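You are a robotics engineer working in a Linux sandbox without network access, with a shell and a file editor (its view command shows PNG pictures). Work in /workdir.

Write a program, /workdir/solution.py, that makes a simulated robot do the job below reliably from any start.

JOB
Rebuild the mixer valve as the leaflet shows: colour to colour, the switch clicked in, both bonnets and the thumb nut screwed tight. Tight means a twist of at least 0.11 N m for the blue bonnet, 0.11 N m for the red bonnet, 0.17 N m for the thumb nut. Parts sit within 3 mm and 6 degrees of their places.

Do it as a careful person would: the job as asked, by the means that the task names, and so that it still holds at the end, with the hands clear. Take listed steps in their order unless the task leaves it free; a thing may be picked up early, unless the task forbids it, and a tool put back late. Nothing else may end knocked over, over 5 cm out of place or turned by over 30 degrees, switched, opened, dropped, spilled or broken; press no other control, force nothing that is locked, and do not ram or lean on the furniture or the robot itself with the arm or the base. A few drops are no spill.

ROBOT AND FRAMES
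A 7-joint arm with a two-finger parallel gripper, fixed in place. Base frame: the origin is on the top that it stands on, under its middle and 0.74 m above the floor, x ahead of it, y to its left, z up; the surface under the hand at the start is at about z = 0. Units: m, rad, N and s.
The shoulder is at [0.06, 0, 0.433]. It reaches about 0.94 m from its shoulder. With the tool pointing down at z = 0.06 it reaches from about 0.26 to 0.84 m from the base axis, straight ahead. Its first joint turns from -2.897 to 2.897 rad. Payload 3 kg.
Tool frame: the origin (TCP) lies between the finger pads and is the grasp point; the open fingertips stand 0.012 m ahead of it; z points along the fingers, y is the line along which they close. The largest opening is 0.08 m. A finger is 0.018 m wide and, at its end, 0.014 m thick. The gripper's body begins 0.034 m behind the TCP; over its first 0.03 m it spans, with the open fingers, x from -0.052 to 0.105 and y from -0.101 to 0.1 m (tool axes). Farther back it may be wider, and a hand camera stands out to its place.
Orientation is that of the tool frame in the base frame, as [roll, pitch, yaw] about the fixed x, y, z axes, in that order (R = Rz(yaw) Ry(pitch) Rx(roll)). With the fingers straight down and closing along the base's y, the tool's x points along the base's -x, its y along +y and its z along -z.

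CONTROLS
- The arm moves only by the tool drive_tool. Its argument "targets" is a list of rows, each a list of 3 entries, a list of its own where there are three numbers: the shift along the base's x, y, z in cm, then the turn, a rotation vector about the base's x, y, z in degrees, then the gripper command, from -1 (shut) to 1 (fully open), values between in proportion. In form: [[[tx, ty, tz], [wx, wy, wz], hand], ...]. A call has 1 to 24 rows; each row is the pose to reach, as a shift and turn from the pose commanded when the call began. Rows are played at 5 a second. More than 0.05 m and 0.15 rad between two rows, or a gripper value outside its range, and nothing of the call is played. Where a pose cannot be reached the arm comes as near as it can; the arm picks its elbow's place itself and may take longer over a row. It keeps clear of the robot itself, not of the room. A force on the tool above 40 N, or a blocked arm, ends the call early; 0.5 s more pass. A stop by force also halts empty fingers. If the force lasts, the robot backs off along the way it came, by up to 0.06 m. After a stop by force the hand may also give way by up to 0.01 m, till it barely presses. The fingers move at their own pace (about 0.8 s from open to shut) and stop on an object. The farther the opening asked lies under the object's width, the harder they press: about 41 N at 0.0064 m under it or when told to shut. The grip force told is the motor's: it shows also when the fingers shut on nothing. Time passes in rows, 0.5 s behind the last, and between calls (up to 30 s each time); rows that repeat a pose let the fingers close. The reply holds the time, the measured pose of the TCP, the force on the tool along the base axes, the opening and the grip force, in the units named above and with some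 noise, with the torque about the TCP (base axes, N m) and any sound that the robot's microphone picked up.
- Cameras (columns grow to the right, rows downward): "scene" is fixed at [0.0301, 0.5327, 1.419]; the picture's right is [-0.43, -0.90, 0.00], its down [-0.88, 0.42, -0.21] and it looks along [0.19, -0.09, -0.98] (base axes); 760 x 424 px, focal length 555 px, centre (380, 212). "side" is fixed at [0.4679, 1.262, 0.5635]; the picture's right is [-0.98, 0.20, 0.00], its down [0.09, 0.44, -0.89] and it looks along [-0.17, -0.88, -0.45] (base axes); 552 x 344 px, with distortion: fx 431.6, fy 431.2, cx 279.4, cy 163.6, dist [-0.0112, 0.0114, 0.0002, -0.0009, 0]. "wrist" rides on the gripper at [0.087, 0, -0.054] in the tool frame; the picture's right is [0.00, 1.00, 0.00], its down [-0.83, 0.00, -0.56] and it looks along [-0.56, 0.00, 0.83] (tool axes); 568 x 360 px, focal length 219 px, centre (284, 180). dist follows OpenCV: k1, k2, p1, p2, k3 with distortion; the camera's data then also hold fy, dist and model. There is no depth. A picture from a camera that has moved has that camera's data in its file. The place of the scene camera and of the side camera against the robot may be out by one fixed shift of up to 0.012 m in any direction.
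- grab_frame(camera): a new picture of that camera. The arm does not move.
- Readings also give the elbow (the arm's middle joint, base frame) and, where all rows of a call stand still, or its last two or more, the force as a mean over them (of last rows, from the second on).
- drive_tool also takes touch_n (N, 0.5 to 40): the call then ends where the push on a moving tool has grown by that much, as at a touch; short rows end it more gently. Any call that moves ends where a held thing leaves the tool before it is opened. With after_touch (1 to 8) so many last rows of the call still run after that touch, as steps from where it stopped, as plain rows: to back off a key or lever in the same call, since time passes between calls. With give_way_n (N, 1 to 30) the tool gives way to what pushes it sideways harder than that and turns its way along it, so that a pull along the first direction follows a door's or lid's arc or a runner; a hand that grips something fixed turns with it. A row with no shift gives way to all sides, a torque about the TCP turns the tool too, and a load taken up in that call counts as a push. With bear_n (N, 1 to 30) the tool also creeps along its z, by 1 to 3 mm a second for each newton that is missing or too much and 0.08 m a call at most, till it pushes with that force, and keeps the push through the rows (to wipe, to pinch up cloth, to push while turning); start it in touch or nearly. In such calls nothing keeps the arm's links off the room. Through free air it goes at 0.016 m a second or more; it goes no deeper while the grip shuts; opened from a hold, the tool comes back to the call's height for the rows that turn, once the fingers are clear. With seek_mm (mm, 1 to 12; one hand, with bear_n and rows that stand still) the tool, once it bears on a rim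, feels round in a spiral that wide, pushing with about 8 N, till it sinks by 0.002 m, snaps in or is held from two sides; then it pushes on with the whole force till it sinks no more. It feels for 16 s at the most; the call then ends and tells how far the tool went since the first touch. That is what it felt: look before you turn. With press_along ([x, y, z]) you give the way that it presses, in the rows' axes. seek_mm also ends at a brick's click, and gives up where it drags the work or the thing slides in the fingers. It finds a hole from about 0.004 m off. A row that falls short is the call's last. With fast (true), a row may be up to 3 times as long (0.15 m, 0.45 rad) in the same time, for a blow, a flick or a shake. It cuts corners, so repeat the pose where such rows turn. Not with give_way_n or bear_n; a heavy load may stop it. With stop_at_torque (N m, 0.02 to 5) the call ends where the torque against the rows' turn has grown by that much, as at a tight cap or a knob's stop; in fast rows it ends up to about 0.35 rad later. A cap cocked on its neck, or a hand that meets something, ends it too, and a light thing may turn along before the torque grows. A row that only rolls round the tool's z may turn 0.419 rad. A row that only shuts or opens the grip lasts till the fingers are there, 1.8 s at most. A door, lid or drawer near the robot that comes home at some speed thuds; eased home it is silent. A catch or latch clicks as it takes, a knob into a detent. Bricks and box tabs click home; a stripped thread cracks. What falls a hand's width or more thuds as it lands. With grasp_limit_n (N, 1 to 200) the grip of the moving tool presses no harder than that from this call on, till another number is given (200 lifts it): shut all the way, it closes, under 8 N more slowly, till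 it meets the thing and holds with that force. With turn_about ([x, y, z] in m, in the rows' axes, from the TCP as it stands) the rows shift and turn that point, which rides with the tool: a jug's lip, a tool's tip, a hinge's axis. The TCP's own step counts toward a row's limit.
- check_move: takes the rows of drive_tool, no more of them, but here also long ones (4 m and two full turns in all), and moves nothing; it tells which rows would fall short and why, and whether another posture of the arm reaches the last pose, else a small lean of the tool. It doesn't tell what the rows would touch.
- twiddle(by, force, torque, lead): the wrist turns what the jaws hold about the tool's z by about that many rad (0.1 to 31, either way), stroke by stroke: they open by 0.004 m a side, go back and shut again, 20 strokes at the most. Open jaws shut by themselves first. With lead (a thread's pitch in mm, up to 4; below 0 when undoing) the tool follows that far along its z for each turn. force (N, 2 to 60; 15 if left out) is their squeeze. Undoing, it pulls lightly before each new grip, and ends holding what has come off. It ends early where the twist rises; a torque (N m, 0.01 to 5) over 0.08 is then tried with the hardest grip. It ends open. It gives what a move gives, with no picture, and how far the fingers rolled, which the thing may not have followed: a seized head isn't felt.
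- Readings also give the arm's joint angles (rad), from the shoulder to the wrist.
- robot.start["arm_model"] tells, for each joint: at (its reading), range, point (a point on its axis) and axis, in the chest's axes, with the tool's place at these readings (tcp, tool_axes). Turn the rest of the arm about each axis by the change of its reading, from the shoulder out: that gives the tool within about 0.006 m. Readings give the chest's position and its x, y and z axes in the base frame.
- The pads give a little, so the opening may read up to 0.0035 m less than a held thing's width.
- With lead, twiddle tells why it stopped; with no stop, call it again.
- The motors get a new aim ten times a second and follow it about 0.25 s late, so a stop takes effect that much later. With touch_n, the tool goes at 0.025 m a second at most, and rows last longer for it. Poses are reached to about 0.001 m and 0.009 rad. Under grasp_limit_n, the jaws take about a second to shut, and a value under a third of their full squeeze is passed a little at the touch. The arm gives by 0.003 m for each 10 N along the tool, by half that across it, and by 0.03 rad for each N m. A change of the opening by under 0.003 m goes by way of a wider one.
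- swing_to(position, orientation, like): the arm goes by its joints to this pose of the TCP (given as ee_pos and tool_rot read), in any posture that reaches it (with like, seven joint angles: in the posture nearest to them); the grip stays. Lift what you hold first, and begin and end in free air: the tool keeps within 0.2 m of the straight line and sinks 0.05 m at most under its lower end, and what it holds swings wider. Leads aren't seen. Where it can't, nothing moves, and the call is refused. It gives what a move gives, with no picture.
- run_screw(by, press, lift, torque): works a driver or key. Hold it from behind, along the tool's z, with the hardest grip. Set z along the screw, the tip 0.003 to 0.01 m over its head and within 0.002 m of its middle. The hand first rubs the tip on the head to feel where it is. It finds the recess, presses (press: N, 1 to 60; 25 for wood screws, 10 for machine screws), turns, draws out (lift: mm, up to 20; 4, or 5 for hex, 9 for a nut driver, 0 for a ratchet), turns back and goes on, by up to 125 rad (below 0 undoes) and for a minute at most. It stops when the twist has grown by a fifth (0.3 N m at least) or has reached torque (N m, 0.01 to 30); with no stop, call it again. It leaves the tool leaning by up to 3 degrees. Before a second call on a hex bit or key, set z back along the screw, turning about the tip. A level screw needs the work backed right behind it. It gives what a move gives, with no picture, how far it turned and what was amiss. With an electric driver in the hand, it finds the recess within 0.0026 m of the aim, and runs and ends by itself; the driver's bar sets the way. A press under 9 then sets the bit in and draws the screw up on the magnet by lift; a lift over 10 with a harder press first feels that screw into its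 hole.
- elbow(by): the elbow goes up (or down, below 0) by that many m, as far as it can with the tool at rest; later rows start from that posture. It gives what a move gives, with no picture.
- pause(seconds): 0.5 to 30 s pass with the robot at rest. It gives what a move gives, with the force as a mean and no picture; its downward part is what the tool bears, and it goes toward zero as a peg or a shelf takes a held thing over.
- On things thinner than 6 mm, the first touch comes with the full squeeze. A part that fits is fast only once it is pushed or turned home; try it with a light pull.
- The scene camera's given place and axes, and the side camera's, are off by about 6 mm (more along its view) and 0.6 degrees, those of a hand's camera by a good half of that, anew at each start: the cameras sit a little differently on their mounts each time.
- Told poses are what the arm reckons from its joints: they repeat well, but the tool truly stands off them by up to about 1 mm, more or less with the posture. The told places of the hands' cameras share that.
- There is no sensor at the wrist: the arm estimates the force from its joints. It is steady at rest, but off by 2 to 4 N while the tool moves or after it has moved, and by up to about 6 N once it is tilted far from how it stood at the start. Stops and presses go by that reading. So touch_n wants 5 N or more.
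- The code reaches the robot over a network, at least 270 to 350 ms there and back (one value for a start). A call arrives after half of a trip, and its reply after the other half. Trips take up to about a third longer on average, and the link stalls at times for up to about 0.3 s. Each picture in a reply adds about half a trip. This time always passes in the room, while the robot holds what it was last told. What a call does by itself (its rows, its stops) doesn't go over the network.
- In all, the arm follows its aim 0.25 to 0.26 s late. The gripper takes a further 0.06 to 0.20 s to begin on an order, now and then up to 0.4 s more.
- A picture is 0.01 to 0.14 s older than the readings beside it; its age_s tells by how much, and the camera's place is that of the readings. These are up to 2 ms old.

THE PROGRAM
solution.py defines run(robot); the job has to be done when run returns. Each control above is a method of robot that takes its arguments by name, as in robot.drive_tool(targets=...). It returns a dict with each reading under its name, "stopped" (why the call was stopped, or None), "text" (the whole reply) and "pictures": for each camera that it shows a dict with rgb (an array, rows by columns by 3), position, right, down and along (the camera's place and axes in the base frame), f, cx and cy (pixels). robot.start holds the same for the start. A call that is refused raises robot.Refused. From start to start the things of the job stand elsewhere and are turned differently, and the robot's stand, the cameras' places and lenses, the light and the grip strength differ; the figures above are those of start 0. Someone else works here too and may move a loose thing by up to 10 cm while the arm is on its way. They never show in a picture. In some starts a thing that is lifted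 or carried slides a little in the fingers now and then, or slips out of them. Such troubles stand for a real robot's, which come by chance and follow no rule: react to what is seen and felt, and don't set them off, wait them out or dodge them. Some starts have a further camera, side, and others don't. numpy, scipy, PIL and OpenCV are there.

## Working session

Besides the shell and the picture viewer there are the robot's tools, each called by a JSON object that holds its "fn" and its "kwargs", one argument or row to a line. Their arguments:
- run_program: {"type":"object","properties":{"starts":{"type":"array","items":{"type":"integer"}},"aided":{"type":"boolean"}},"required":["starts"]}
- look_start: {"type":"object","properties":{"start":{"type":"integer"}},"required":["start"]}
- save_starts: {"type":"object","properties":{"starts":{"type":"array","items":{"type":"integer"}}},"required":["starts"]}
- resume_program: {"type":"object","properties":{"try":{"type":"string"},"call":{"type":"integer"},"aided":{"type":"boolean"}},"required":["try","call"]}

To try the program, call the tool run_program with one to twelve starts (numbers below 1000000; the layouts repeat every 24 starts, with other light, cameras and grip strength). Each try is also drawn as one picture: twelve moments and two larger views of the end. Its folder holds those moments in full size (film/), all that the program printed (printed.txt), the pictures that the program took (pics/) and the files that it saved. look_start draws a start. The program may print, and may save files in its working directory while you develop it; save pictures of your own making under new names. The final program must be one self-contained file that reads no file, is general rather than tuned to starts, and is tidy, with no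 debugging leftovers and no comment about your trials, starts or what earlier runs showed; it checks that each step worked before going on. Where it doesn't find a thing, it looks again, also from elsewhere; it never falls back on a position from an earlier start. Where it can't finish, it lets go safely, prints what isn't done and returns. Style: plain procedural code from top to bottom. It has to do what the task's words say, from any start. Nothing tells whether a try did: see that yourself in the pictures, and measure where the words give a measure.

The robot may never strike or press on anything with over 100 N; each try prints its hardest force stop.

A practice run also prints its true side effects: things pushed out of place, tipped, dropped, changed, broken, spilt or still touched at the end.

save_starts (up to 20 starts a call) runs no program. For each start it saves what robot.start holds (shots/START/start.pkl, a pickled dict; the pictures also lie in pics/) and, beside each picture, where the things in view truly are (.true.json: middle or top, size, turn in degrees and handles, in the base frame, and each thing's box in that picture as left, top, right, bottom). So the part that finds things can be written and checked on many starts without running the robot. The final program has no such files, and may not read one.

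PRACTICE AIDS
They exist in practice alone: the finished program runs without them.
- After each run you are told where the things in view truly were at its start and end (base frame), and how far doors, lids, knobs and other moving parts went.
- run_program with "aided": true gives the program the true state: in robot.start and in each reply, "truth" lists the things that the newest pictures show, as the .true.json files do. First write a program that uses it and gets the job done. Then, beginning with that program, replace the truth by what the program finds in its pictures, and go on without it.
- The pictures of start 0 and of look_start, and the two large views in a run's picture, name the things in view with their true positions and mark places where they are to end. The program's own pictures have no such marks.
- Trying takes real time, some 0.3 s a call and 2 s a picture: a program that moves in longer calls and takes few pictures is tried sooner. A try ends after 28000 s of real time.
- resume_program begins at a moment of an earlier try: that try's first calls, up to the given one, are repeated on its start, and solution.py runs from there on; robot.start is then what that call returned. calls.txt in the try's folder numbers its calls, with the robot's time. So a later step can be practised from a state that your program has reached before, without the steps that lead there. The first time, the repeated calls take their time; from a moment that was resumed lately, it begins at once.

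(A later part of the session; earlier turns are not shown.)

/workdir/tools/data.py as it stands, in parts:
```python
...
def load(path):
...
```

{"fn": "run_program", "kwargs": {
  "starts": [117,118,119,120,121,122,123,124,125,126]
}}

```text
start 117: the program ran to its end; ended at 1431 s after 608 calls; force stops 0; side effects: none; picture: runs/055_start117/film.png
truly, at the start (base frame, m): ceramic sleeve middle [0.256, -0.536, 0.015], turned 126.0 degrees; white piston middle [0.284, -0.629, 0.009], turned 79.0 degrees; flow spring middle [0.183, -0.733, 0.009], turned 60.0 degrees; steel core middle [0.224, -0.643, 0.015], turned 56.0 degrees; brass tube middle [0.325, -0.624, 0.019], turned 61.0 degrees; blue coil middle [0.097, -0.501, 0.016], turned 54.0 degrees; ceramic sleeve middle [0.353, -0.354, 0.015], turned 119.0 degrees; white piston middle [0.276, -0.279, 0.009], turned 124.0 degrees; flow spring middle [0.234, -0.103, 0.009], turned 80.0 degrees; steel core middle [0.263, -0.144, 0.015], turned 63.0 degrees; brass tube middle [0.146, -0.23, 0.019], turned 114.0 degrees; red coil middle [0.23, -0.328, 0.016], turned 62.0 degrees; steel yoke middle [0.138, -0.65, 0.009], turned 83.0 degrees; cola tile middle [0.202, -0.183, 0.014], turned 105.0 degrees; blue bonnet middle [0.161, -0.522, 0.02], turned 61.0 degrees; red bonnet middle [0.13, -0.284, 0.02], turned 78.0 degrees
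truly, at the end (base frame, m): ceramic sleeve middle [0.221, -0.417, 0.105], turned 91.0 degrees; white piston middle [0.222, -0.417, 0.099], turned 48.0 degrees; flow spring middle [0.18, -0.383, 0.117], turned 150.0 degrees; steel core middle [0.122, -0.381, 0.105], turned -4.0 degrees; brass tube middle [0.122, -0.381, 0.117], turned 1.0 degrees; blue coil middle [0.121, -0.42, 0.114], turned -36.0 degrees; ceramic sleeve middle [0.18, -0.383, 0.105], turned 121.0 degrees; white piston middle [0.18, -0.383, 0.099], turned 126.0 degrees; flow spring middle [0.221, -0.416, 0.117], turned 14.0 degrees; steel core middle [0.122, -0.419, 0.105], turned 57.0 degrees; brass tube middle [0.122, -0.42, 0.117], turned 146.0 degrees; red coil middle [0.122, -0.38, 0.114], turned 58.0 degrees; steel yoke middle [0.122, -0.401, 0.126], turned 90.0 degrees; cola tile middle [0.254, -0.4, 0.104], turned -90.0 degrees; blue bonnet middle [0.222, -0.417, 0.113], turned 92.0 degrees; red bonnet middle [0.18, -0.383, 0.113], turned 109.0 degrees
Trouble: the red coil slipped out of the fingers
Trouble: the red coil slipped out of the fingers
Trouble: the yoke slipped out of the fingers
The valve is rebuilt.

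start 118: the program ran to its end; ended at 1345 s after 544 calls; force stops 0; side effects: none; picture: runs/055_start118/film.png
truly, at the start (base frame, m): ceramic sleeve middle [0.648, 0.182, 0.015], turned -160.0 degrees; white piston middle [0.761, 0.177, 0.009], turned 151.0 degrees; flow spring middle [0.706, 0.174, 0.009], turned 149.0 degrees; steel core middle [0.753, 0.047, 0.015], turned 163.0 degrees; brass tube middle [0.832, 0.018, 0.019], turned -158.0 degrees; blue coil middle [0.56, 0.089, 0.016], turned -165.0 degrees; ceramic sleeve middle [0.438, 0.08, 0.015], turned 171.0 degrees; white piston middle [0.374, 0.162, 0.009], turned 152.0 degrees; flow spring middle [0.315, 0.233, 0.009], turned -157.0 degrees; steel core middle [0.248, 0.126, 0.015], turned 176.0 degrees; brass tube middle [0.167, 0.046, 0.019], turned -174.0 degrees; red coil middle [0.468, -0.074, 0.016], turned 172.0 degrees; steel yoke middle [0.656, -0.122, 0.009], turned 178.0 degrees; cola tile middle [0.244, -0.081, 0.014], turned -176.0 degrees; blue bonnet middle [0.636, -0.018, 0.02], turned 158.0 degrees; red bonnet middle [0.362, 0.074, 0.02], turned 151.0 degrees
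truly, at the end (base frame, m): ceramic sleeve middle [0.517, 0.072, 0.105], turned -159.0 degrees; white piston middle [0.517, 0.071, 0.099], turned -148.0 degrees; flow spring middle [0.517, 0.072, 0.117], turned 84.0 degrees; steel core middle [0.481, -0.028, 0.105], turned 137.0 degrees; brass tube middle [0.48, -0.028, 0.117], turned 143.0 degrees; blue coil middle [0.519, -0.028, 0.114], turned 104.0 degrees; ceramic sleeve middle [0.483, 0.03, 0.105], turned 113.0 degrees; white piston middle [0.484, 0.031, 0.099], turned 152.0 degrees; flow spring middle [0.483, 0.03, 0.117], turned 143.0 degrees; steel core middle [0.52, -0.028, 0.105], turned -144.0 degrees; brass tube middle [0.519, -0.028, 0.117], turned -83.0 degrees; red coil middle [0.481, -0.028, 0.114], turned -127.0 degrees; steel yoke middle [0.5, -0.028, 0.126], turned -179.0 degrees; cola tile middle [0.5, 0.105, 0.104], turned 0.0 degrees; blue bonnet middle [0.517, 0.072, 0.113], turned -171.0 degrees; red bonnet middle [0.483, 0.03, 0.113], turned -178.0 degrees
The valve is rebuilt.

start 119: the program ran to its end; ended at 1289 s after 532 calls; force stops 0; side effects: none; picture: runs/055_start119/film.png
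truly, at the start (base frame, m): ceramic sleeve middle [0.332, 0.518, 0.015], turned -170.0 degrees; white piston middle [0.377, 0.569, 0.009], turned -136.0 degrees; flow spring middle [0.447, 0.651, 0.009], turned -161.0 degrees; steel core middle [0.374, 0.63, 0.015], turned -111.0 degrees; brass tube middle [0.524, 0.566, 0.019], turned -149.0 degrees; blue coil middle [0.458, 0.455, 0.016], turned -138.0 degrees; ceramic sleeve middle [0.163, 0.312, 0.015], turned -125.0 degrees; white piston middle [0.194, 0.331, 0.009], turned -113.0 degrees; flow spring middle [0.074, 0.303, 0.009], turned -168.0 degrees; steel core middle [0.281, 0.221, 0.015], turned -142.0 degrees; brass tube middle [0.079, 0.228, 0.019], turned -130.0 degrees; red coil middle [0.262, 0.321, 0.016], turned -142.0 degrees; steel yoke middle [0.534, 0.498, 0.009], turned -162.0 degrees; cola tile middle [0.195, 0.068, 0.014], turned -101.0 degrees; blue bonnet middle [0.359, 0.444, 0.02], turned -132.0 degrees; red bonnet middle [0.222, 0.229, 0.02], turned -152.0 degrees
truly, at the end (base frame, m): ceramic sleeve middle [0.32, 0.363, 0.105], turned -154.0 degrees; white piston middle [0.315, 0.416, 0.099], turned -121.0 degrees; flow spring middle [0.315, 0.417, 0.117], turned 125.0 degrees; steel core middle [0.387, 0.347, 0.105], turned -103.0 degrees; brass tube middle [0.36, 0.32, 0.117], turned -75.0 degrees; blue coil middle [0.387, 0.347, 0.114], turned -153.0 degrees; ceramic sleeve middle [0.315, 0.417, 0.105], turned 177.0 degrees; white piston middle [0.321, 0.363, 0.099], turned -157.0 degrees; flow spring middle [0.32, 0.363, 0.117], turned 116.0 degrees; steel core middle [0.36, 0.32, 0.105], turned -154.0 degrees; brass tube middle [0.387, 0.347, 0.117], turned -146.0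 degrees; red coil middle [0.361, 0.32, 0.114], turned 174.0 degrees; steel yoke middle [0.373, 0.332, 0.126], turned -135.0 degrees; cola tile middle [0.279, 0.427, 0.104], turned -135.0 degrees; blue bonnet middle [0.315, 0.416, 0.113], turned -86.0 degrees; red bonnet middle [0.32, 0.363, 0.113], turned 134.0 degrees
The valve is rebuilt.

start 120: the program ran to its end; ended at 1528 s after 631 calls; force stops 0; side effects: none; picture: runs/055_start120/film.png
truly, at the start (base frame, m): ceramic sleeve middle [0.301, 0.427, 0.015], turned -117.0 degrees; white piston middle [0.533, 0.554, 0.009], turned -100.0 degrees; flow spring middle [0.543, 0.612, 0.009], turned -104.0 degrees; steel core middle [0.519, 0.367, 0.015], turned -145.0 degrees; brass tube middle [0.625, 0.456, 0.019], turned -106.0 degrees; blue coil middle [0.519, 0.29, 0.016], turned -161.0 degrees; ceramic sleeve middle [0.238, 0.389, 0.015], turned -104.0 degrees; white piston middle [0.165, 0.292, 0.009], turned -166.0 degrees; flow spring middle [0.059, 0.28, 0.009], turned -160.0 degrees; steel core middle [0.193, 0.382, 0.015], turned -135.0 degrees; brass tube middle [0.153, 0.21, 0.019], turned -132.0 degrees; red coil middle [0.478, 0.203, 0.016], turned -158.0 degrees; steel yoke middle [0.629, 0.377, 0.009], turned -145.0 degrees; cola tile middle [0.284, 0.05, 0.014], turned -133.0 degrees; blue bonnet middle [0.434, 0.453, 0.02], turned -151.0 degrees; red bonnet middle [0.298, 0.201, 0.02], turned -102.0 degrees
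truly, at the end (base frame, m): ceramic sleeve middle [0.356, 0.328, 0.105], turned -133.0 degrees; white piston middle [0.35, 0.381, 0.099], turned -88.0 degrees; flow spring middle [0.351, 0.382, 0.117], turned -118.0 degrees; steel core middle [0.395, 0.285, 0.105], turned -8.0 degrees; brass tube middle [0.395, 0.285, 0.117], turned -91.0 degrees; blue coil middle [0.424, 0.312, 0.114], turned 153.0 degrees; ceramic sleeve middle [0.35, 0.382, 0.105], turned -90.0 degrees; white piston middle [0.355, 0.328, 0.099], turned 150.0 degrees; steel core middle [0.422, 0.312, 0.105], turned -144.0 degrees; brass tube middle [0.423, 0.312, 0.117], turned -58.0 degrees; red coil middle [0.396, 0.285, 0.114], turned -174.0 degrees; steel yoke middle [0.409, 0.299, 0.126], turned -135.0 degrees; cola tile middle [0.315, 0.392, 0.104], turned 45.0 degrees; blue bonnet middle [0.35, 0.381, 0.113], turned -135.0 degrees; red bonnet middle [0.356, 0.327, 0.113], turned -57.0 degrees; thumb nut middle [0.409, 0.298, 0.142], turned 53.0 degrees
Trouble: the switch was not between the fingers
The valve is rebuilt.

start 121: the program ran to its end; ended at 1335 s after 562 calls; force stops 0; side effects: none; picture: runs/055_start121/film.png
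truly, at the start (base frame, m): ceramic sleeve middle [0.675, -0.418, 0.015], turned 167.0 degrees; white piston middle [0.731, -0.357, 0.009], turned 116.0 degrees; flow spring middle [0.692, -0.363, 0.009], turned 175.0 degrees; steel core middle [0.652, -0.448, 0.015], turned 115.0 degrees; brass tube middle [0.809, -0.401, 0.019], turned 124.0 degrees; blue coil middle [0.455, -0.446, 0.016], turned 162.0 degrees; ceramic sleeve middle [0.58, -0.139, 0.015], turned 106.0 degrees; steel core middle [0.336, -0.068, 0.015], turned 124.0 degrees; brass tube middle [0.423, -0.089, 0.019], turned 102.0 degrees; red coil middle [0.464, -0.193, 0.016], turned 162.0 degrees; steel yoke middle [0.607, -0.492, 0.009], turned 117.0 degrees; cola tile middle [0.193, -0.072, 0.014], turned 109.0 degrees; blue bonnet middle [0.654, -0.254, 0.02], turned 99.0 degrees; red bonnet middle [0.381, -0.175, 0.02], turned 104.0 degrees; thumb nut middle [0.743, -0.462, 0.007], turned 154.0 degrees; micro switch middle [0.258, -0.169, 0.011], turned 140.0 degrees
truly, at the end (base frame, m): ceramic sleeve middle [0.523, -0.279, 0.105], turned -149.0 degrees; white piston middle [0.523, -0.279, 0.099], turned -168.0 degrees; flow spring middle [0.47, -0.285, 0.117], turned 128.0 degrees; steel core middle [0.454, -0.352, 0.105], turned -50.0 degrees; brass tube middle [0.454, -0.352, 0.117], turned 108.0 degrees; blue coil middle [0.454, -0.353, 0.114], turned -63.0 degrees; ceramic sleeve middle [0.469, -0.285, 0.105], turned 91.0 degrees; steel core middle [0.427, -0.324, 0.105], turned 49.0 degrees; brass tube middle [0.426, -0.324, 0.117], turned -3.0 degrees; red coil middle [0.426, -0.324, 0.114], turned 157.0 degrees; steel yoke middle [0.441, -0.338, 0.126], turned 135.0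 degrees; cola tile middle [0.533, -0.244, 0.104], turned -45.0 degrees; blue bonnet middle [0.523, -0.279, 0.113], turned 118.0 degrees; red bonnet middle [0.469, -0.285, 0.113], turned 136.0 degrees; thumb nut middle [0.44, -0.338, 0.142], turned -132.0 degrees; micro switch middle [0.489, -0.319, 0.101], turned -45.0 degrees
Trouble: the red coil slipped out of the fingers
The valve is rebuilt.

start 122: the program ran to its end; ended at 1335 s after 550 calls; force stops 0; side effects: none; picture: runs/055_start122/film.png
truly, at the start (base frame, m): ceramic sleeve middle [0.678, 0.286, 0.015], turned 156.0 degrees; white piston middle [0.669, 0.249, 0.009], turned -141.0 degrees; flow spring middle [0.715, 0.267, 0.009], turned 156.0 degrees; steel core middle [0.606, 0.325, 0.015], turned 142.0 degrees; brass tube middle [0.795, 0.257, 0.019], turned -168.0 degrees; blue coil middle [0.649, 0.134, 0.016], turned -163.0 degrees; ceramic sleeve middle [0.295, 0.164, 0.015], turned -168.0 degrees; white piston middle [0.203, 0.187, 0.009], turned -161.0 degrees; flow spring middle [0.146, 0.286, 0.009], turned -153.0 degrees; steel core middle [0.307, 0.219, 0.015], turned -157.0 degrees; brass tube middle [0.203, 0.236, 0.019], turned -151.0 degrees; red coil middle [0.447, 0.189, 0.016], turned 164.0 degrees; steel yoke middle [0.756, 0.122, 0.009], turned 169.0 degrees; cola tile middle [0.298, 0.019, 0.014], turned 149.0 degrees; blue bonnet middle [0.594, 0.267, 0.02], turned -165.0 degrees; red bonnet middle [0.487, 0.338, 0.02], turned -173.0 degrees
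truly, at the end (base frame, m): ceramic sleeve middle [0.483, 0.18, 0.105], turned -174.0 degrees; steel core middle [0.481, 0.122, 0.105], turned 93.0 degrees; brass tube middle [0.481, 0.122, 0.117], turned -167.0 degrees; blue coil middle [0.52, 0.122, 0.114], turned -163.0 degrees; ceramic sleeve middle [0.517, 0.222, 0.105], turned -138.0 degrees; flow spring middle [0.483, 0.181, 0.117], turned 177.0 degrees; steel core middle [0.52, 0.122, 0.105], turned 141.0 degrees; brass tube middle [0.52, 0.122, 0.117], turned 147.0 degrees; red coil middle [0.481, 0.122, 0.114], turned 73.0 degrees; steel yoke middle [0.501, 0.122, 0.126], turned -180.0 degrees; cola tile middle [0.501, 0.255, 0.104], turned 0.0 degrees; blue bonnet middle [0.517, 0.222, 0.113], turned -74.0 degrees; red bonnet middle [0.483, 0.18, 0.113], turned -53.0 degrees; thumb nut middle [0.5, 0.122, 0.142], turned -126.0 degrees; micro switch middle [0.522, 0.17, 0.101], turned 180.0 degrees; leaflet middle [0.56, -0.067, 0.133], turned -175.0 degrees
Trouble: the switch was not between the fingers
The valve is rebuilt.

start 123: the program ran to its end; ended at 1679 s after 618 calls; force stops 0; side effects: none; picture: runs/055_start123/film.png
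truly, at the start (base frame, m): ceramic sleeve middle [0.692, 0.142, 0.015], turned -146.0 degrees; white piston middle [0.648, 0.164, 0.009], turned -172.0 degrees; flow spring middle [0.812, 0.093, 0.009], turned -143.0 degrees; steel core middle [0.714, 0.234, 0.015], turned 166.0 degrees; brass tube middle [0.738, 0.049, 0.019], turned 172.0 degrees; blue coil middle [0.69, -0.001, 0.016], turned 177.0 degrees; ceramic sleeve middle [0.432, 0.188, 0.015], turned 160.0 degrees; white piston middle [0.288, 0.141, 0.009], turned -171.0 degrees; flow spring middle [0.205, 0.248, 0.009], turned 153.0 degrees; steel core middle [0.313, -0.003, 0.015], turned -158.0 degrees; brass tube middle [0.176, 0.062, 0.019], turned -144.0 degrees; red coil middle [0.41, 0.137, 0.016], turned -150.0 degrees; steel yoke middle [0.747, -0.081, 0.009], turned 169.0 degrees; cola tile middle [0.275, -0.043, 0.014], turned 150.0 degrees; blue bonnet middle [0.652, 0.085, 0.02], turned -165.0 degrees; red bonnet middle [0.318, 0.094, 0.02], turned 149.0 degrees
truly, at the end (base frame, m): ceramic sleeve middle [0.517, 0.122, 0.105], turned -116.0 degrees; white piston middle [0.483, 0.081, 0.099], turned 159.0 degrees; flow spring middle [0.517, 0.122, 0.117], turned -55.0 degrees; steel core middle [0.481, 0.022, 0.105], turned 109.0 degrees; brass tube middle [0.481, 0.022, 0.117], turned 113.0 degrees; blue coil middle [0.52, 0.023, 0.114], turned 147.0 degrees; ceramic sleeve middle [0.483, 0.081, 0.105], turned 100.0 degrees; white piston middle [0.517, 0.122, 0.099], turned 99.0 degrees; flow spring middle [0.484, 0.081, 0.117], turned 84.0 degrees; steel core middle [0.519, 0.022, 0.105], turned -152.0 degrees; brass tube middle [0.519, 0.022, 0.117], turned -53.0 degrees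; red coil middle [0.481, 0.023, 0.114], turned 180.0 degrees; steel yoke middle [0.5, 0.022, 0.126], turned 180.0 degrees; cola tile middle [0.5, 0.155, 0.104], turned 0.0 degrees; blue bonnet middle [0.517, 0.122, 0.113], turned -165.0 degrees; red bonnet middle [0.483, 0.08, 0.113], turned 119.0 degrees
Trouble: the yoke slipped out of the fingers
The valve is rebuilt.

start 124: the program ran to its end; ended at 1720 s after 710 calls; force stops 1, the hardest at 40 N; side effects: none; picture: runs/055_start124/film.png
truly, at the start (base frame, m): ceramic sleeve middle [0.506, 0.17, 0.015], turned -179.0 degrees; white piston middle [0.614, 0.341, 0.009], turned 171.0 degrees; flow spring middle [0.744, 0.283, 0.009], turned 163.0 degrees; steel core middle [0.555, 0.25, 0.015], turned -146.0 degrees; brass tube middle [0.707, 0.335, 0.019], turned -160.0 degrees; blue coil middle [0.525, 0.091, 0.016], turned 148.0 degrees; ceramic sleeve middle [0.312, 0.323, 0.015], turned -173.0 degrees; white piston middle [0.232, 0.257, 0.009], turned 168.0 degrees; flow spring middle [0.077, 0.317, 0.009], turned 158.0 degrees; steel core middle [0.158, 0.068, 0.015], turned 161.0 degrees; brass tube middle [0.216, 0.297, 0.019], turned 178.0 degrees; red coil middle [0.319, 0.207, 0.016], turned 172.0 degrees; steel yoke middle [0.659, 0.123, 0.009], turned -157.0 degrees; cola tile middle [0.215, 0.215, 0.014], turned -157.0 degrees; blue bonnet middle [0.458, 0.298, 0.02], turned 146.0 degrees; red bonnet middle [0.359, 0.295, 0.02], turned -170.0 degrees
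truly, at the end (base frame, m): ceramic sleeve middle [0.383, 0.18, 0.105], turned -147.0 degrees; white piston middle [0.384, 0.18, 0.099], turned -158.0 degrees; flow spring middle [0.418, 0.222, 0.117], turned -167.0 degrees; steel core middle [0.38, 0.122, 0.105], turned -48.0 degrees; brass tube middle [0.42, 0.122, 0.117], turned 110.0 degrees; blue coil middle [0.421, 0.121, 0.114], turned 148.0 degrees; ceramic sleeve middle [0.417, 0.222, 0.105], turned -173.0 degrees; white piston middle [0.417, 0.222, 0.099], turned 168.0 degrees; flow spring middle [0.383, 0.18, 0.117], turned 39.0 degrees; steel core middle [0.42, 0.122, 0.105], turned -74.0 degrees; brass tube middle [0.38, 0.122, 0.117], turned -153.0 degrees; red coil middle [0.38, 0.122, 0.114], turned 84.0 degrees; steel yoke middle [0.4, 0.121, 0.126], turned 180.0 degrees; cola tile middle [0.401, 0.255, 0.104], turned 180.0 degrees; blue bonnet middle [0.417, 0.222, 0.113], turned 146.0 degrees; red bonnet middle [0.383, 0.18, 0.113], turned 160.0 degrees
Trouble: the red coil slipped out of the fingers
Trouble: the core slipped out of the fingers
Trouble: the tile is no longer where it was
The valve is rebuilt.

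start 125: the program ran to its end; ended at 1511 s after 609 calls; force stops 0; side effects: none; picture: runs/055_start125/film.png
truly, at the start (base frame, m): ceramic sleeve middle [0.529, -0.307, 0.015], turned 105.0 degrees; white piston middle [0.529, -0.36, 0.009], turned 116.0 degrees; flow spring middle [0.586, -0.357, 0.009], turned 117.0 degrees; steel core middle [0.546, -0.44, 0.015], turned 149.0 degrees; brass tube middle [0.464, -0.53, 0.019], turned 154.0 degrees; blue coil middle [0.431, -0.373, 0.016], turned 139.0 degrees; ceramic sleeve middle [0.393, -0.234, 0.015], turned 170.0 degrees; white piston middle [0.319, -0.102, 0.009], turned 100.0 degrees; flow spring middle [0.197, -0.158, 0.009], turned 163.0 degrees; steel core middle [0.219, -0.119, 0.015], turned 148.0 degrees; brass tube middle [0.197, -0.049, 0.019], turned 133.0 degrees; red coil middle [0.284, -0.315, 0.016], turned 143.0 degrees; steel yoke middle [0.518, -0.519, 0.009], turned 142.0 degrees; cola tile middle [0.073, -0.266, 0.014], turned 101.0 degrees; blue bonnet middle [0.401, -0.446, 0.02], turned 168.0 degrees; red bonnet middle [0.31, -0.248, 0.02], turned 156.0 degrees
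truly, at the end (base frame, m): ceramic sleeve middle [0.363, -0.32, 0.105], turned 60.0 degrees; white piston middle [0.363, -0.321, 0.099], turned 71.0 degrees; flow spring middle [0.363, -0.32, 0.117], turned 132.0 degrees; steel core middle [0.32, -0.36, 0.105], turned 134.0 degrees; brass tube middle [0.32, -0.36, 0.117], turned -131.0 degrees; blue coil middle [0.349, -0.387, 0.114], turned -177.0 degrees; ceramic sleeve middle [0.417, -0.315, 0.105], turned 124.0 degrees; white piston middle [0.417, -0.315, 0.099], turned 117.0 degrees; flow spring middle [0.417, -0.314, 0.117], turned 179.0 degrees; steel core middle [0.347, -0.387, 0.105], turned -167.0 degrees; brass tube middle [0.348, -0.387, 0.117], turned 121.0 degrees; red coil middle [0.319, -0.36, 0.114], turned -133.0 degrees; steel yoke middle [0.335, -0.374, 0.126], turned 135.0 degrees; cola tile middle [0.428, -0.28, 0.104], turned -45.0 degrees; blue bonnet middle [0.417, -0.314, 0.113], turned -177.0 degrees; red bonnet middle [0.363, -0.32, 0.113], turned 142.0 degrees
Trouble: the red coil slipped out of the fingers
The valve is rebuilt.

start 126: the program ran to its end; ended at 1287 s after 518 calls; force stops 0; side effects: none; picture: runs/055_start126/film.png
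truly, at the start (base frame, m): ceramic sleeve middle [0.549, 0.202, 0.015], turned -153.0 degrees; white piston middle [0.624, 0.017, 0.009], turned 173.0 degrees; flow spring middle [0.698, 0.149, 0.009], turned 170.0 degrees; steel core middle [0.7, 0.092, 0.015], turned -154.0 degrees; brass tube middle [0.768, 0.038, 0.019], turned 173.0 degrees; blue coil middle [0.608, -0.045, 0.016], turned -156.0 degrees; ceramic sleeve middle [0.325, 0.168, 0.015], turned -146.0 degrees; white piston middle [0.347, 0.096, 0.009], turned -156.0 degrees; flow spring middle [0.304, 0.205, 0.009], turned -172.0 degrees; steel core middle [0.382, 0.124, 0.015], turned 166.0 degrees; brass tube middle [0.316, -0.022, 0.019], turned 164.0 degrees; red coil middle [0.409, 0.026, 0.016], turned -148.0 degrees; steel yoke middle [0.763, -0.015, 0.009], turned 158.0 degrees; cola tile middle [0.17, -0.059, 0.014], turned -158.0 degrees; blue bonnet middle [0.559, 0.143, 0.02], turned -179.0 degrees; red bonnet middle [0.428, 0.105, 0.02], turned -169.0 degrees
truly, at the end (base frame, m): ceramic sleeve middle [0.483, 0.03, 0.105], turned 176.0 degrees; white piston middle [0.483, 0.029, 0.099], turned -160.0 degrees; flow spring middle [0.483, 0.03, 0.117], turned -160.0 degrees; steel core middle [0.481, -0.028, 0.105], turned 145.0 degrees; brass tube middle [0.481, -0.028, 0.117], turned 143.0 degrees; blue coil middle [0.52, -0.028, 0.114], turned -126.0 degrees; ceramic sleeve middle [0.517, 0.072, 0.105], turned 153.0 degrees; white piston middle [0.517, 0.072, 0.099], turned 172.0 degrees; flow spring middle [0.517, 0.072, 0.117], turned 128.0 degrees; steel core middle [0.52, -0.028, 0.105], turned 136.0 degrees; brass tube middle [0.52, -0.028, 0.117], turned -137.0 degrees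; red coil middle [0.481, -0.028, 0.114], turned -118.0 degrees; steel yoke middle [0.501, -0.028, 0.126], turned -180.0 degrees; cola tile middle [0.5, 0.105, 0.104], turned 0.0 degrees; blue bonnet middle [0.517, 0.072, 0.113], turned -179.0 degrees; red bonnet middle [0.483, 0.03, 0.113], turned 131.0 degrees
The valve is rebuilt.
```

```bash
cd /workdir; ls runs/055_start117/film | tail -5; python3 - <<'E'
import cv2,glob,json,numpy as np
mid={117:(122,-401),118:(500,-28),119:(373,332),120:(409,299),121:(441,-338),122:(501,122),123:(500,22),124:(400,121),125:(335,-374),126:(501,-28)}
tile={117:(254,-400),118:(500,105),119:(279,427),120:(315,392),121:(533,-244),122:(501,255),123:(500,155),124:(401,255),125:(428,-280),126:(500,105)}
ims=[]
for s in mid:
    fs=sorted(glob.glob(f'runs/055_start{s}/pics/*_wrist.png'),key=lambda f:int(f.split('/')[-1].split('_')[0]))
    # the picture after the nut was let go: the last one whose tool stood over the stud; and the last one
    def cam(f):
        j=json.load(open(f[:-3]+'json')); return j,np.array(j['position'])*1000,np.array([j['right'],j['down'],j['along']])
    def tcp(f):
        j,p,R=cam(f); z=-0.56*R[1]+0.83*R[2]; x=-0.83*R[1]-0.56*R[2]; return p-87*x+54*z
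    over=[f for f in fs if np.linalg.norm(tcp(f)[:2]-mid[s])<8][-1]
    for f,pt,half in ((over,(*mid[s],130),60),(fs[-1],(*((np.array(mid[s])+tile[s])/2),110),120)):
        j,p,R=cam(f); c=R@(np.array(pt)-p); u=j['f']*c[:2]/c[2]+[j['cx'],j['cy']]; k=160/(half*j['f']/c[2])
        im=cv2.warpAffine(cv2.imread(f),np.array([[k,0,160-k*u[0]],[0,k,160-k*u[1]]]),(320,320),flags=cv2.INTER_CUBIC)
        im=(255*(im/255)**0.75).astype(np.uint8); cv2.putText(im,str(s),(5,20),0,0.7,(0,255,255),2); ims.append(im)
a,b=ims[0::2],ims[1::2]
cv2.imwrite('tmp/a.png',np.vstack([np.hstack(a[:5]),np.hstack(b[:5]),np.hstack(a[5:]),np.hstack(b[5:])]))
E
```

```text
07_595s.png
08_833s.png
09_1030s.png
10_1234s.png
11_1431s.png
```

View /workdir/tmp/a.png

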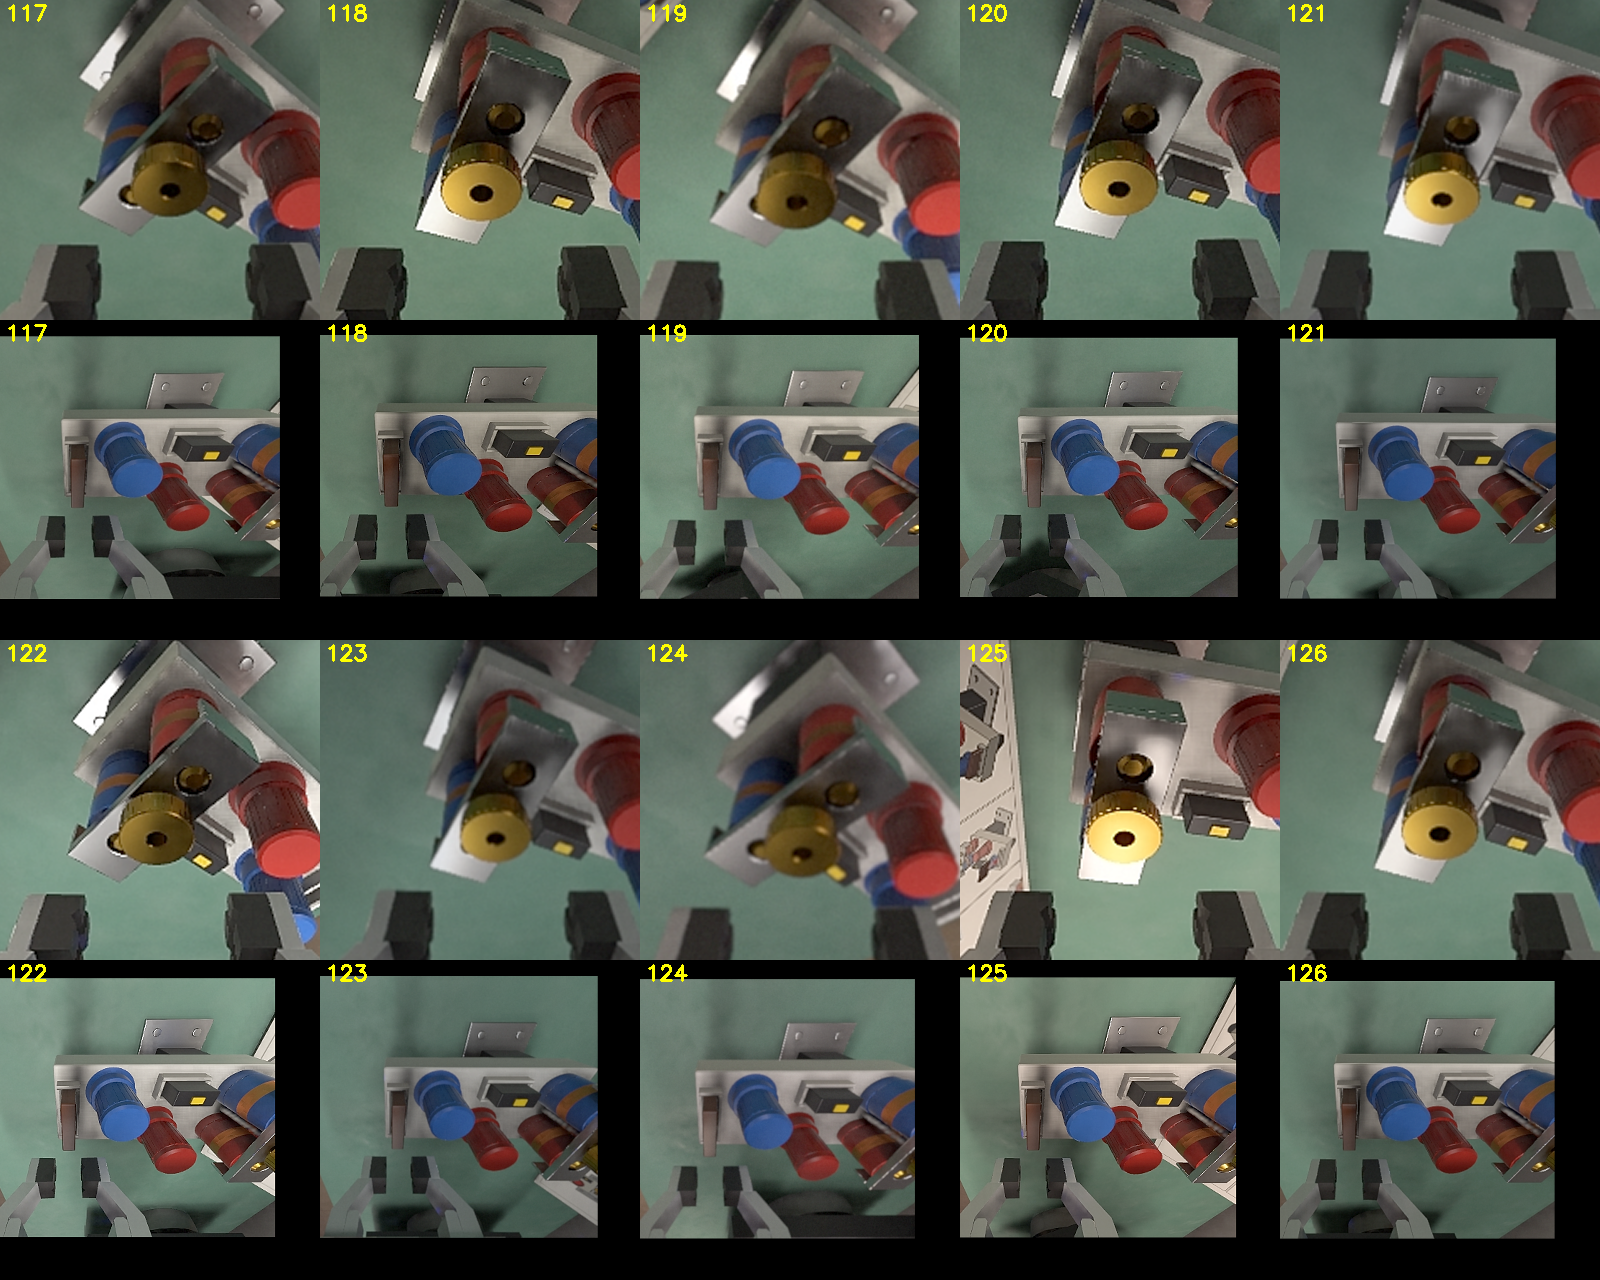

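```bash
cd /workdir; cmp solution.py tmp/final_055.py && cmp solution.py runs/055_start117/solution.py && echo same; grep -nE "open\(|pickle|truth|DEV|dev\(|/workdir|\.load|imwrite|imread|start [0-9]|trial|earlier run" solution.py; grep -c "print(" solution.py; grep -n "  # " solution.py | cut -c1-150; python3 - <<'E'
import cv2,glob,json,numpy as np
ims=[]
for s in (120,122):
    fs=sorted(glob.glob(f'runs/055_start{s}/pics/*_wrist.png'),key=lambda f:int(f.split('/')[-1].split('_')[0]))
    def tcp(f):
        j=json.load(open(f[:-3]+'json')); p=np.array(j['position'])*1000; R=np.array([j['right'],j['down'],j['along']]); z=-0.56*R[1]+0.83*R[2]; x=-0.83*R[1]-0.56*R[2]; return p-87*x+54*z
    low=[i for i,f in enumerate(fs) if tcp(f)[2]<45]
    first=[i for i in low if i+1 not in low and i-1 not in low][0]
    print(s,[(i,tcp(fs[i]).round()) for i in range(first-1,first+3)])
    for i in range(first-1,first+3):
        im=cv2.resize(cv2.imread(fs[i]),(398,252)); cv2.putText(im,f'{s} {i}',(5,20),0,0.7,(0,255,255),2); ims.append(im)
cv2.imwrite('tmp/a.png',np.vstack([np.hstack(ims[:4]),np.hstack(ims[4:])]))
E
```

```text
same
4
18:W = SimpleNamespace()  # what is known about the robot and the bench
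150:MOTTLES = {"piston": (0.03, 0.06), "spring": (0.25, 0.08)}  # how mottled the top looks, and the slack
159:SLIGHT = ("piston", "spring", "core")  # small and grey, so the most easily mistaken
306:    W.joint_range[3, 0] = 0.52  # the elbow never straightens fully
395:    if len(T) > 200:  # in lots, to spare memory
429:CARRY = 50.0  # a carried part's foot stays this far over the bench, above any other part
627:LEVER = 100.0  # turns enter the fits in hundredths of a radian, which moves things about as much as 1 mm
1105:    off[:4] *= min(0.4 + headroom, 1)  # in glare all colours fade
1106:    if not stands(T):  # other faces of it are in the light
1108:    if ground_under(T[:3, 3]):  # its surroundings are not the bench
1228:    if ground_under(T[:3, 3]):  # on the valve it may rest on a ring or a socket
1317:GAP = 5.0  # room beside each open finger on the way down
1319:LEANS = (-0.54, 0.88)  # how far the hand can lean either way with its fingertips at the bench
1320:STYLES = [(0, 0), (-0.3, 0), (0.3, 0), (-0.7, 0), (0.7, 0), (-0.5, -0.8), (0.5, 0.8)]  # see postures
1565:        if any(ease > 13.5 - 0.3 * len(found) for ease, _, _ in found):  # the longer the search, the less it asks
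1576:    W.bench = bench[np.linalg.norm(bench - T[:3, 3], axis=1) > 60]  # should the way fail, another spot comes next
1704:    if step.torque:  # the wrist should have room to start the thread before the fingers first open
1719:    if step.rest > step.end and not step.torque:  # the part slides into the sleeve, and the fingers stay above that
1721:    if step.name == "switch":  # a stop by force can pull it out of its catch again
1730:        if step.torque and (W.tool - home)[2, 3] < step.rest - 3.5:  # its thread is not where it should be
1762:    move(touched, 1.5, rest=1)  # the hand eases off after a touch, which lifts the part from its thread
1775:        yaw = yaw_of(W.tool) + np.clip(W.joints[6] + 0.5, -2.5, 2.5)  # leaves the wrist room both ways
1842:    W.setbacks = (Trouble, robot.Refused, ValueError, IndexError)  # the last two: a search that came up empty
120 [(42, array([282., 283.,  85.])), (43, array([281., 282.,  19.])), (44, array([308., 305., 136.])), (45, array([275., 296., 136.]))]
122 [(19, array([280.,  96.,  85.])), (20, array([278.,  92.,  21.])), (21, array([355.,  45., 135.])), (22, array([387.,  88., 117.]))]
```

View /workdir/tmp/a.png

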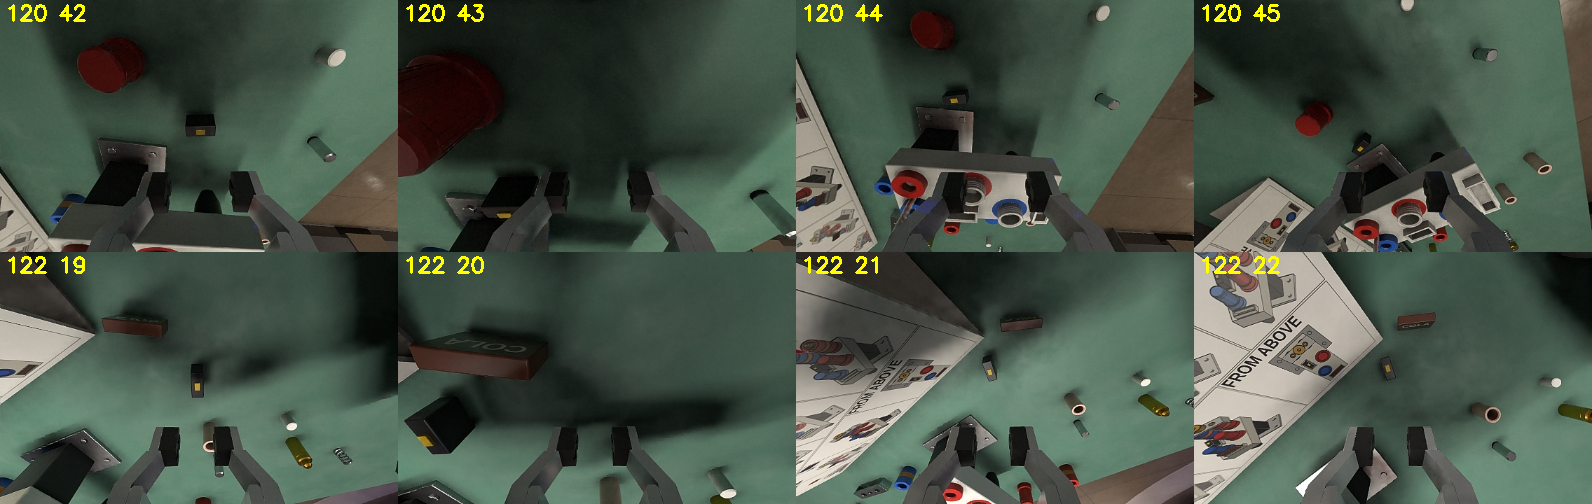

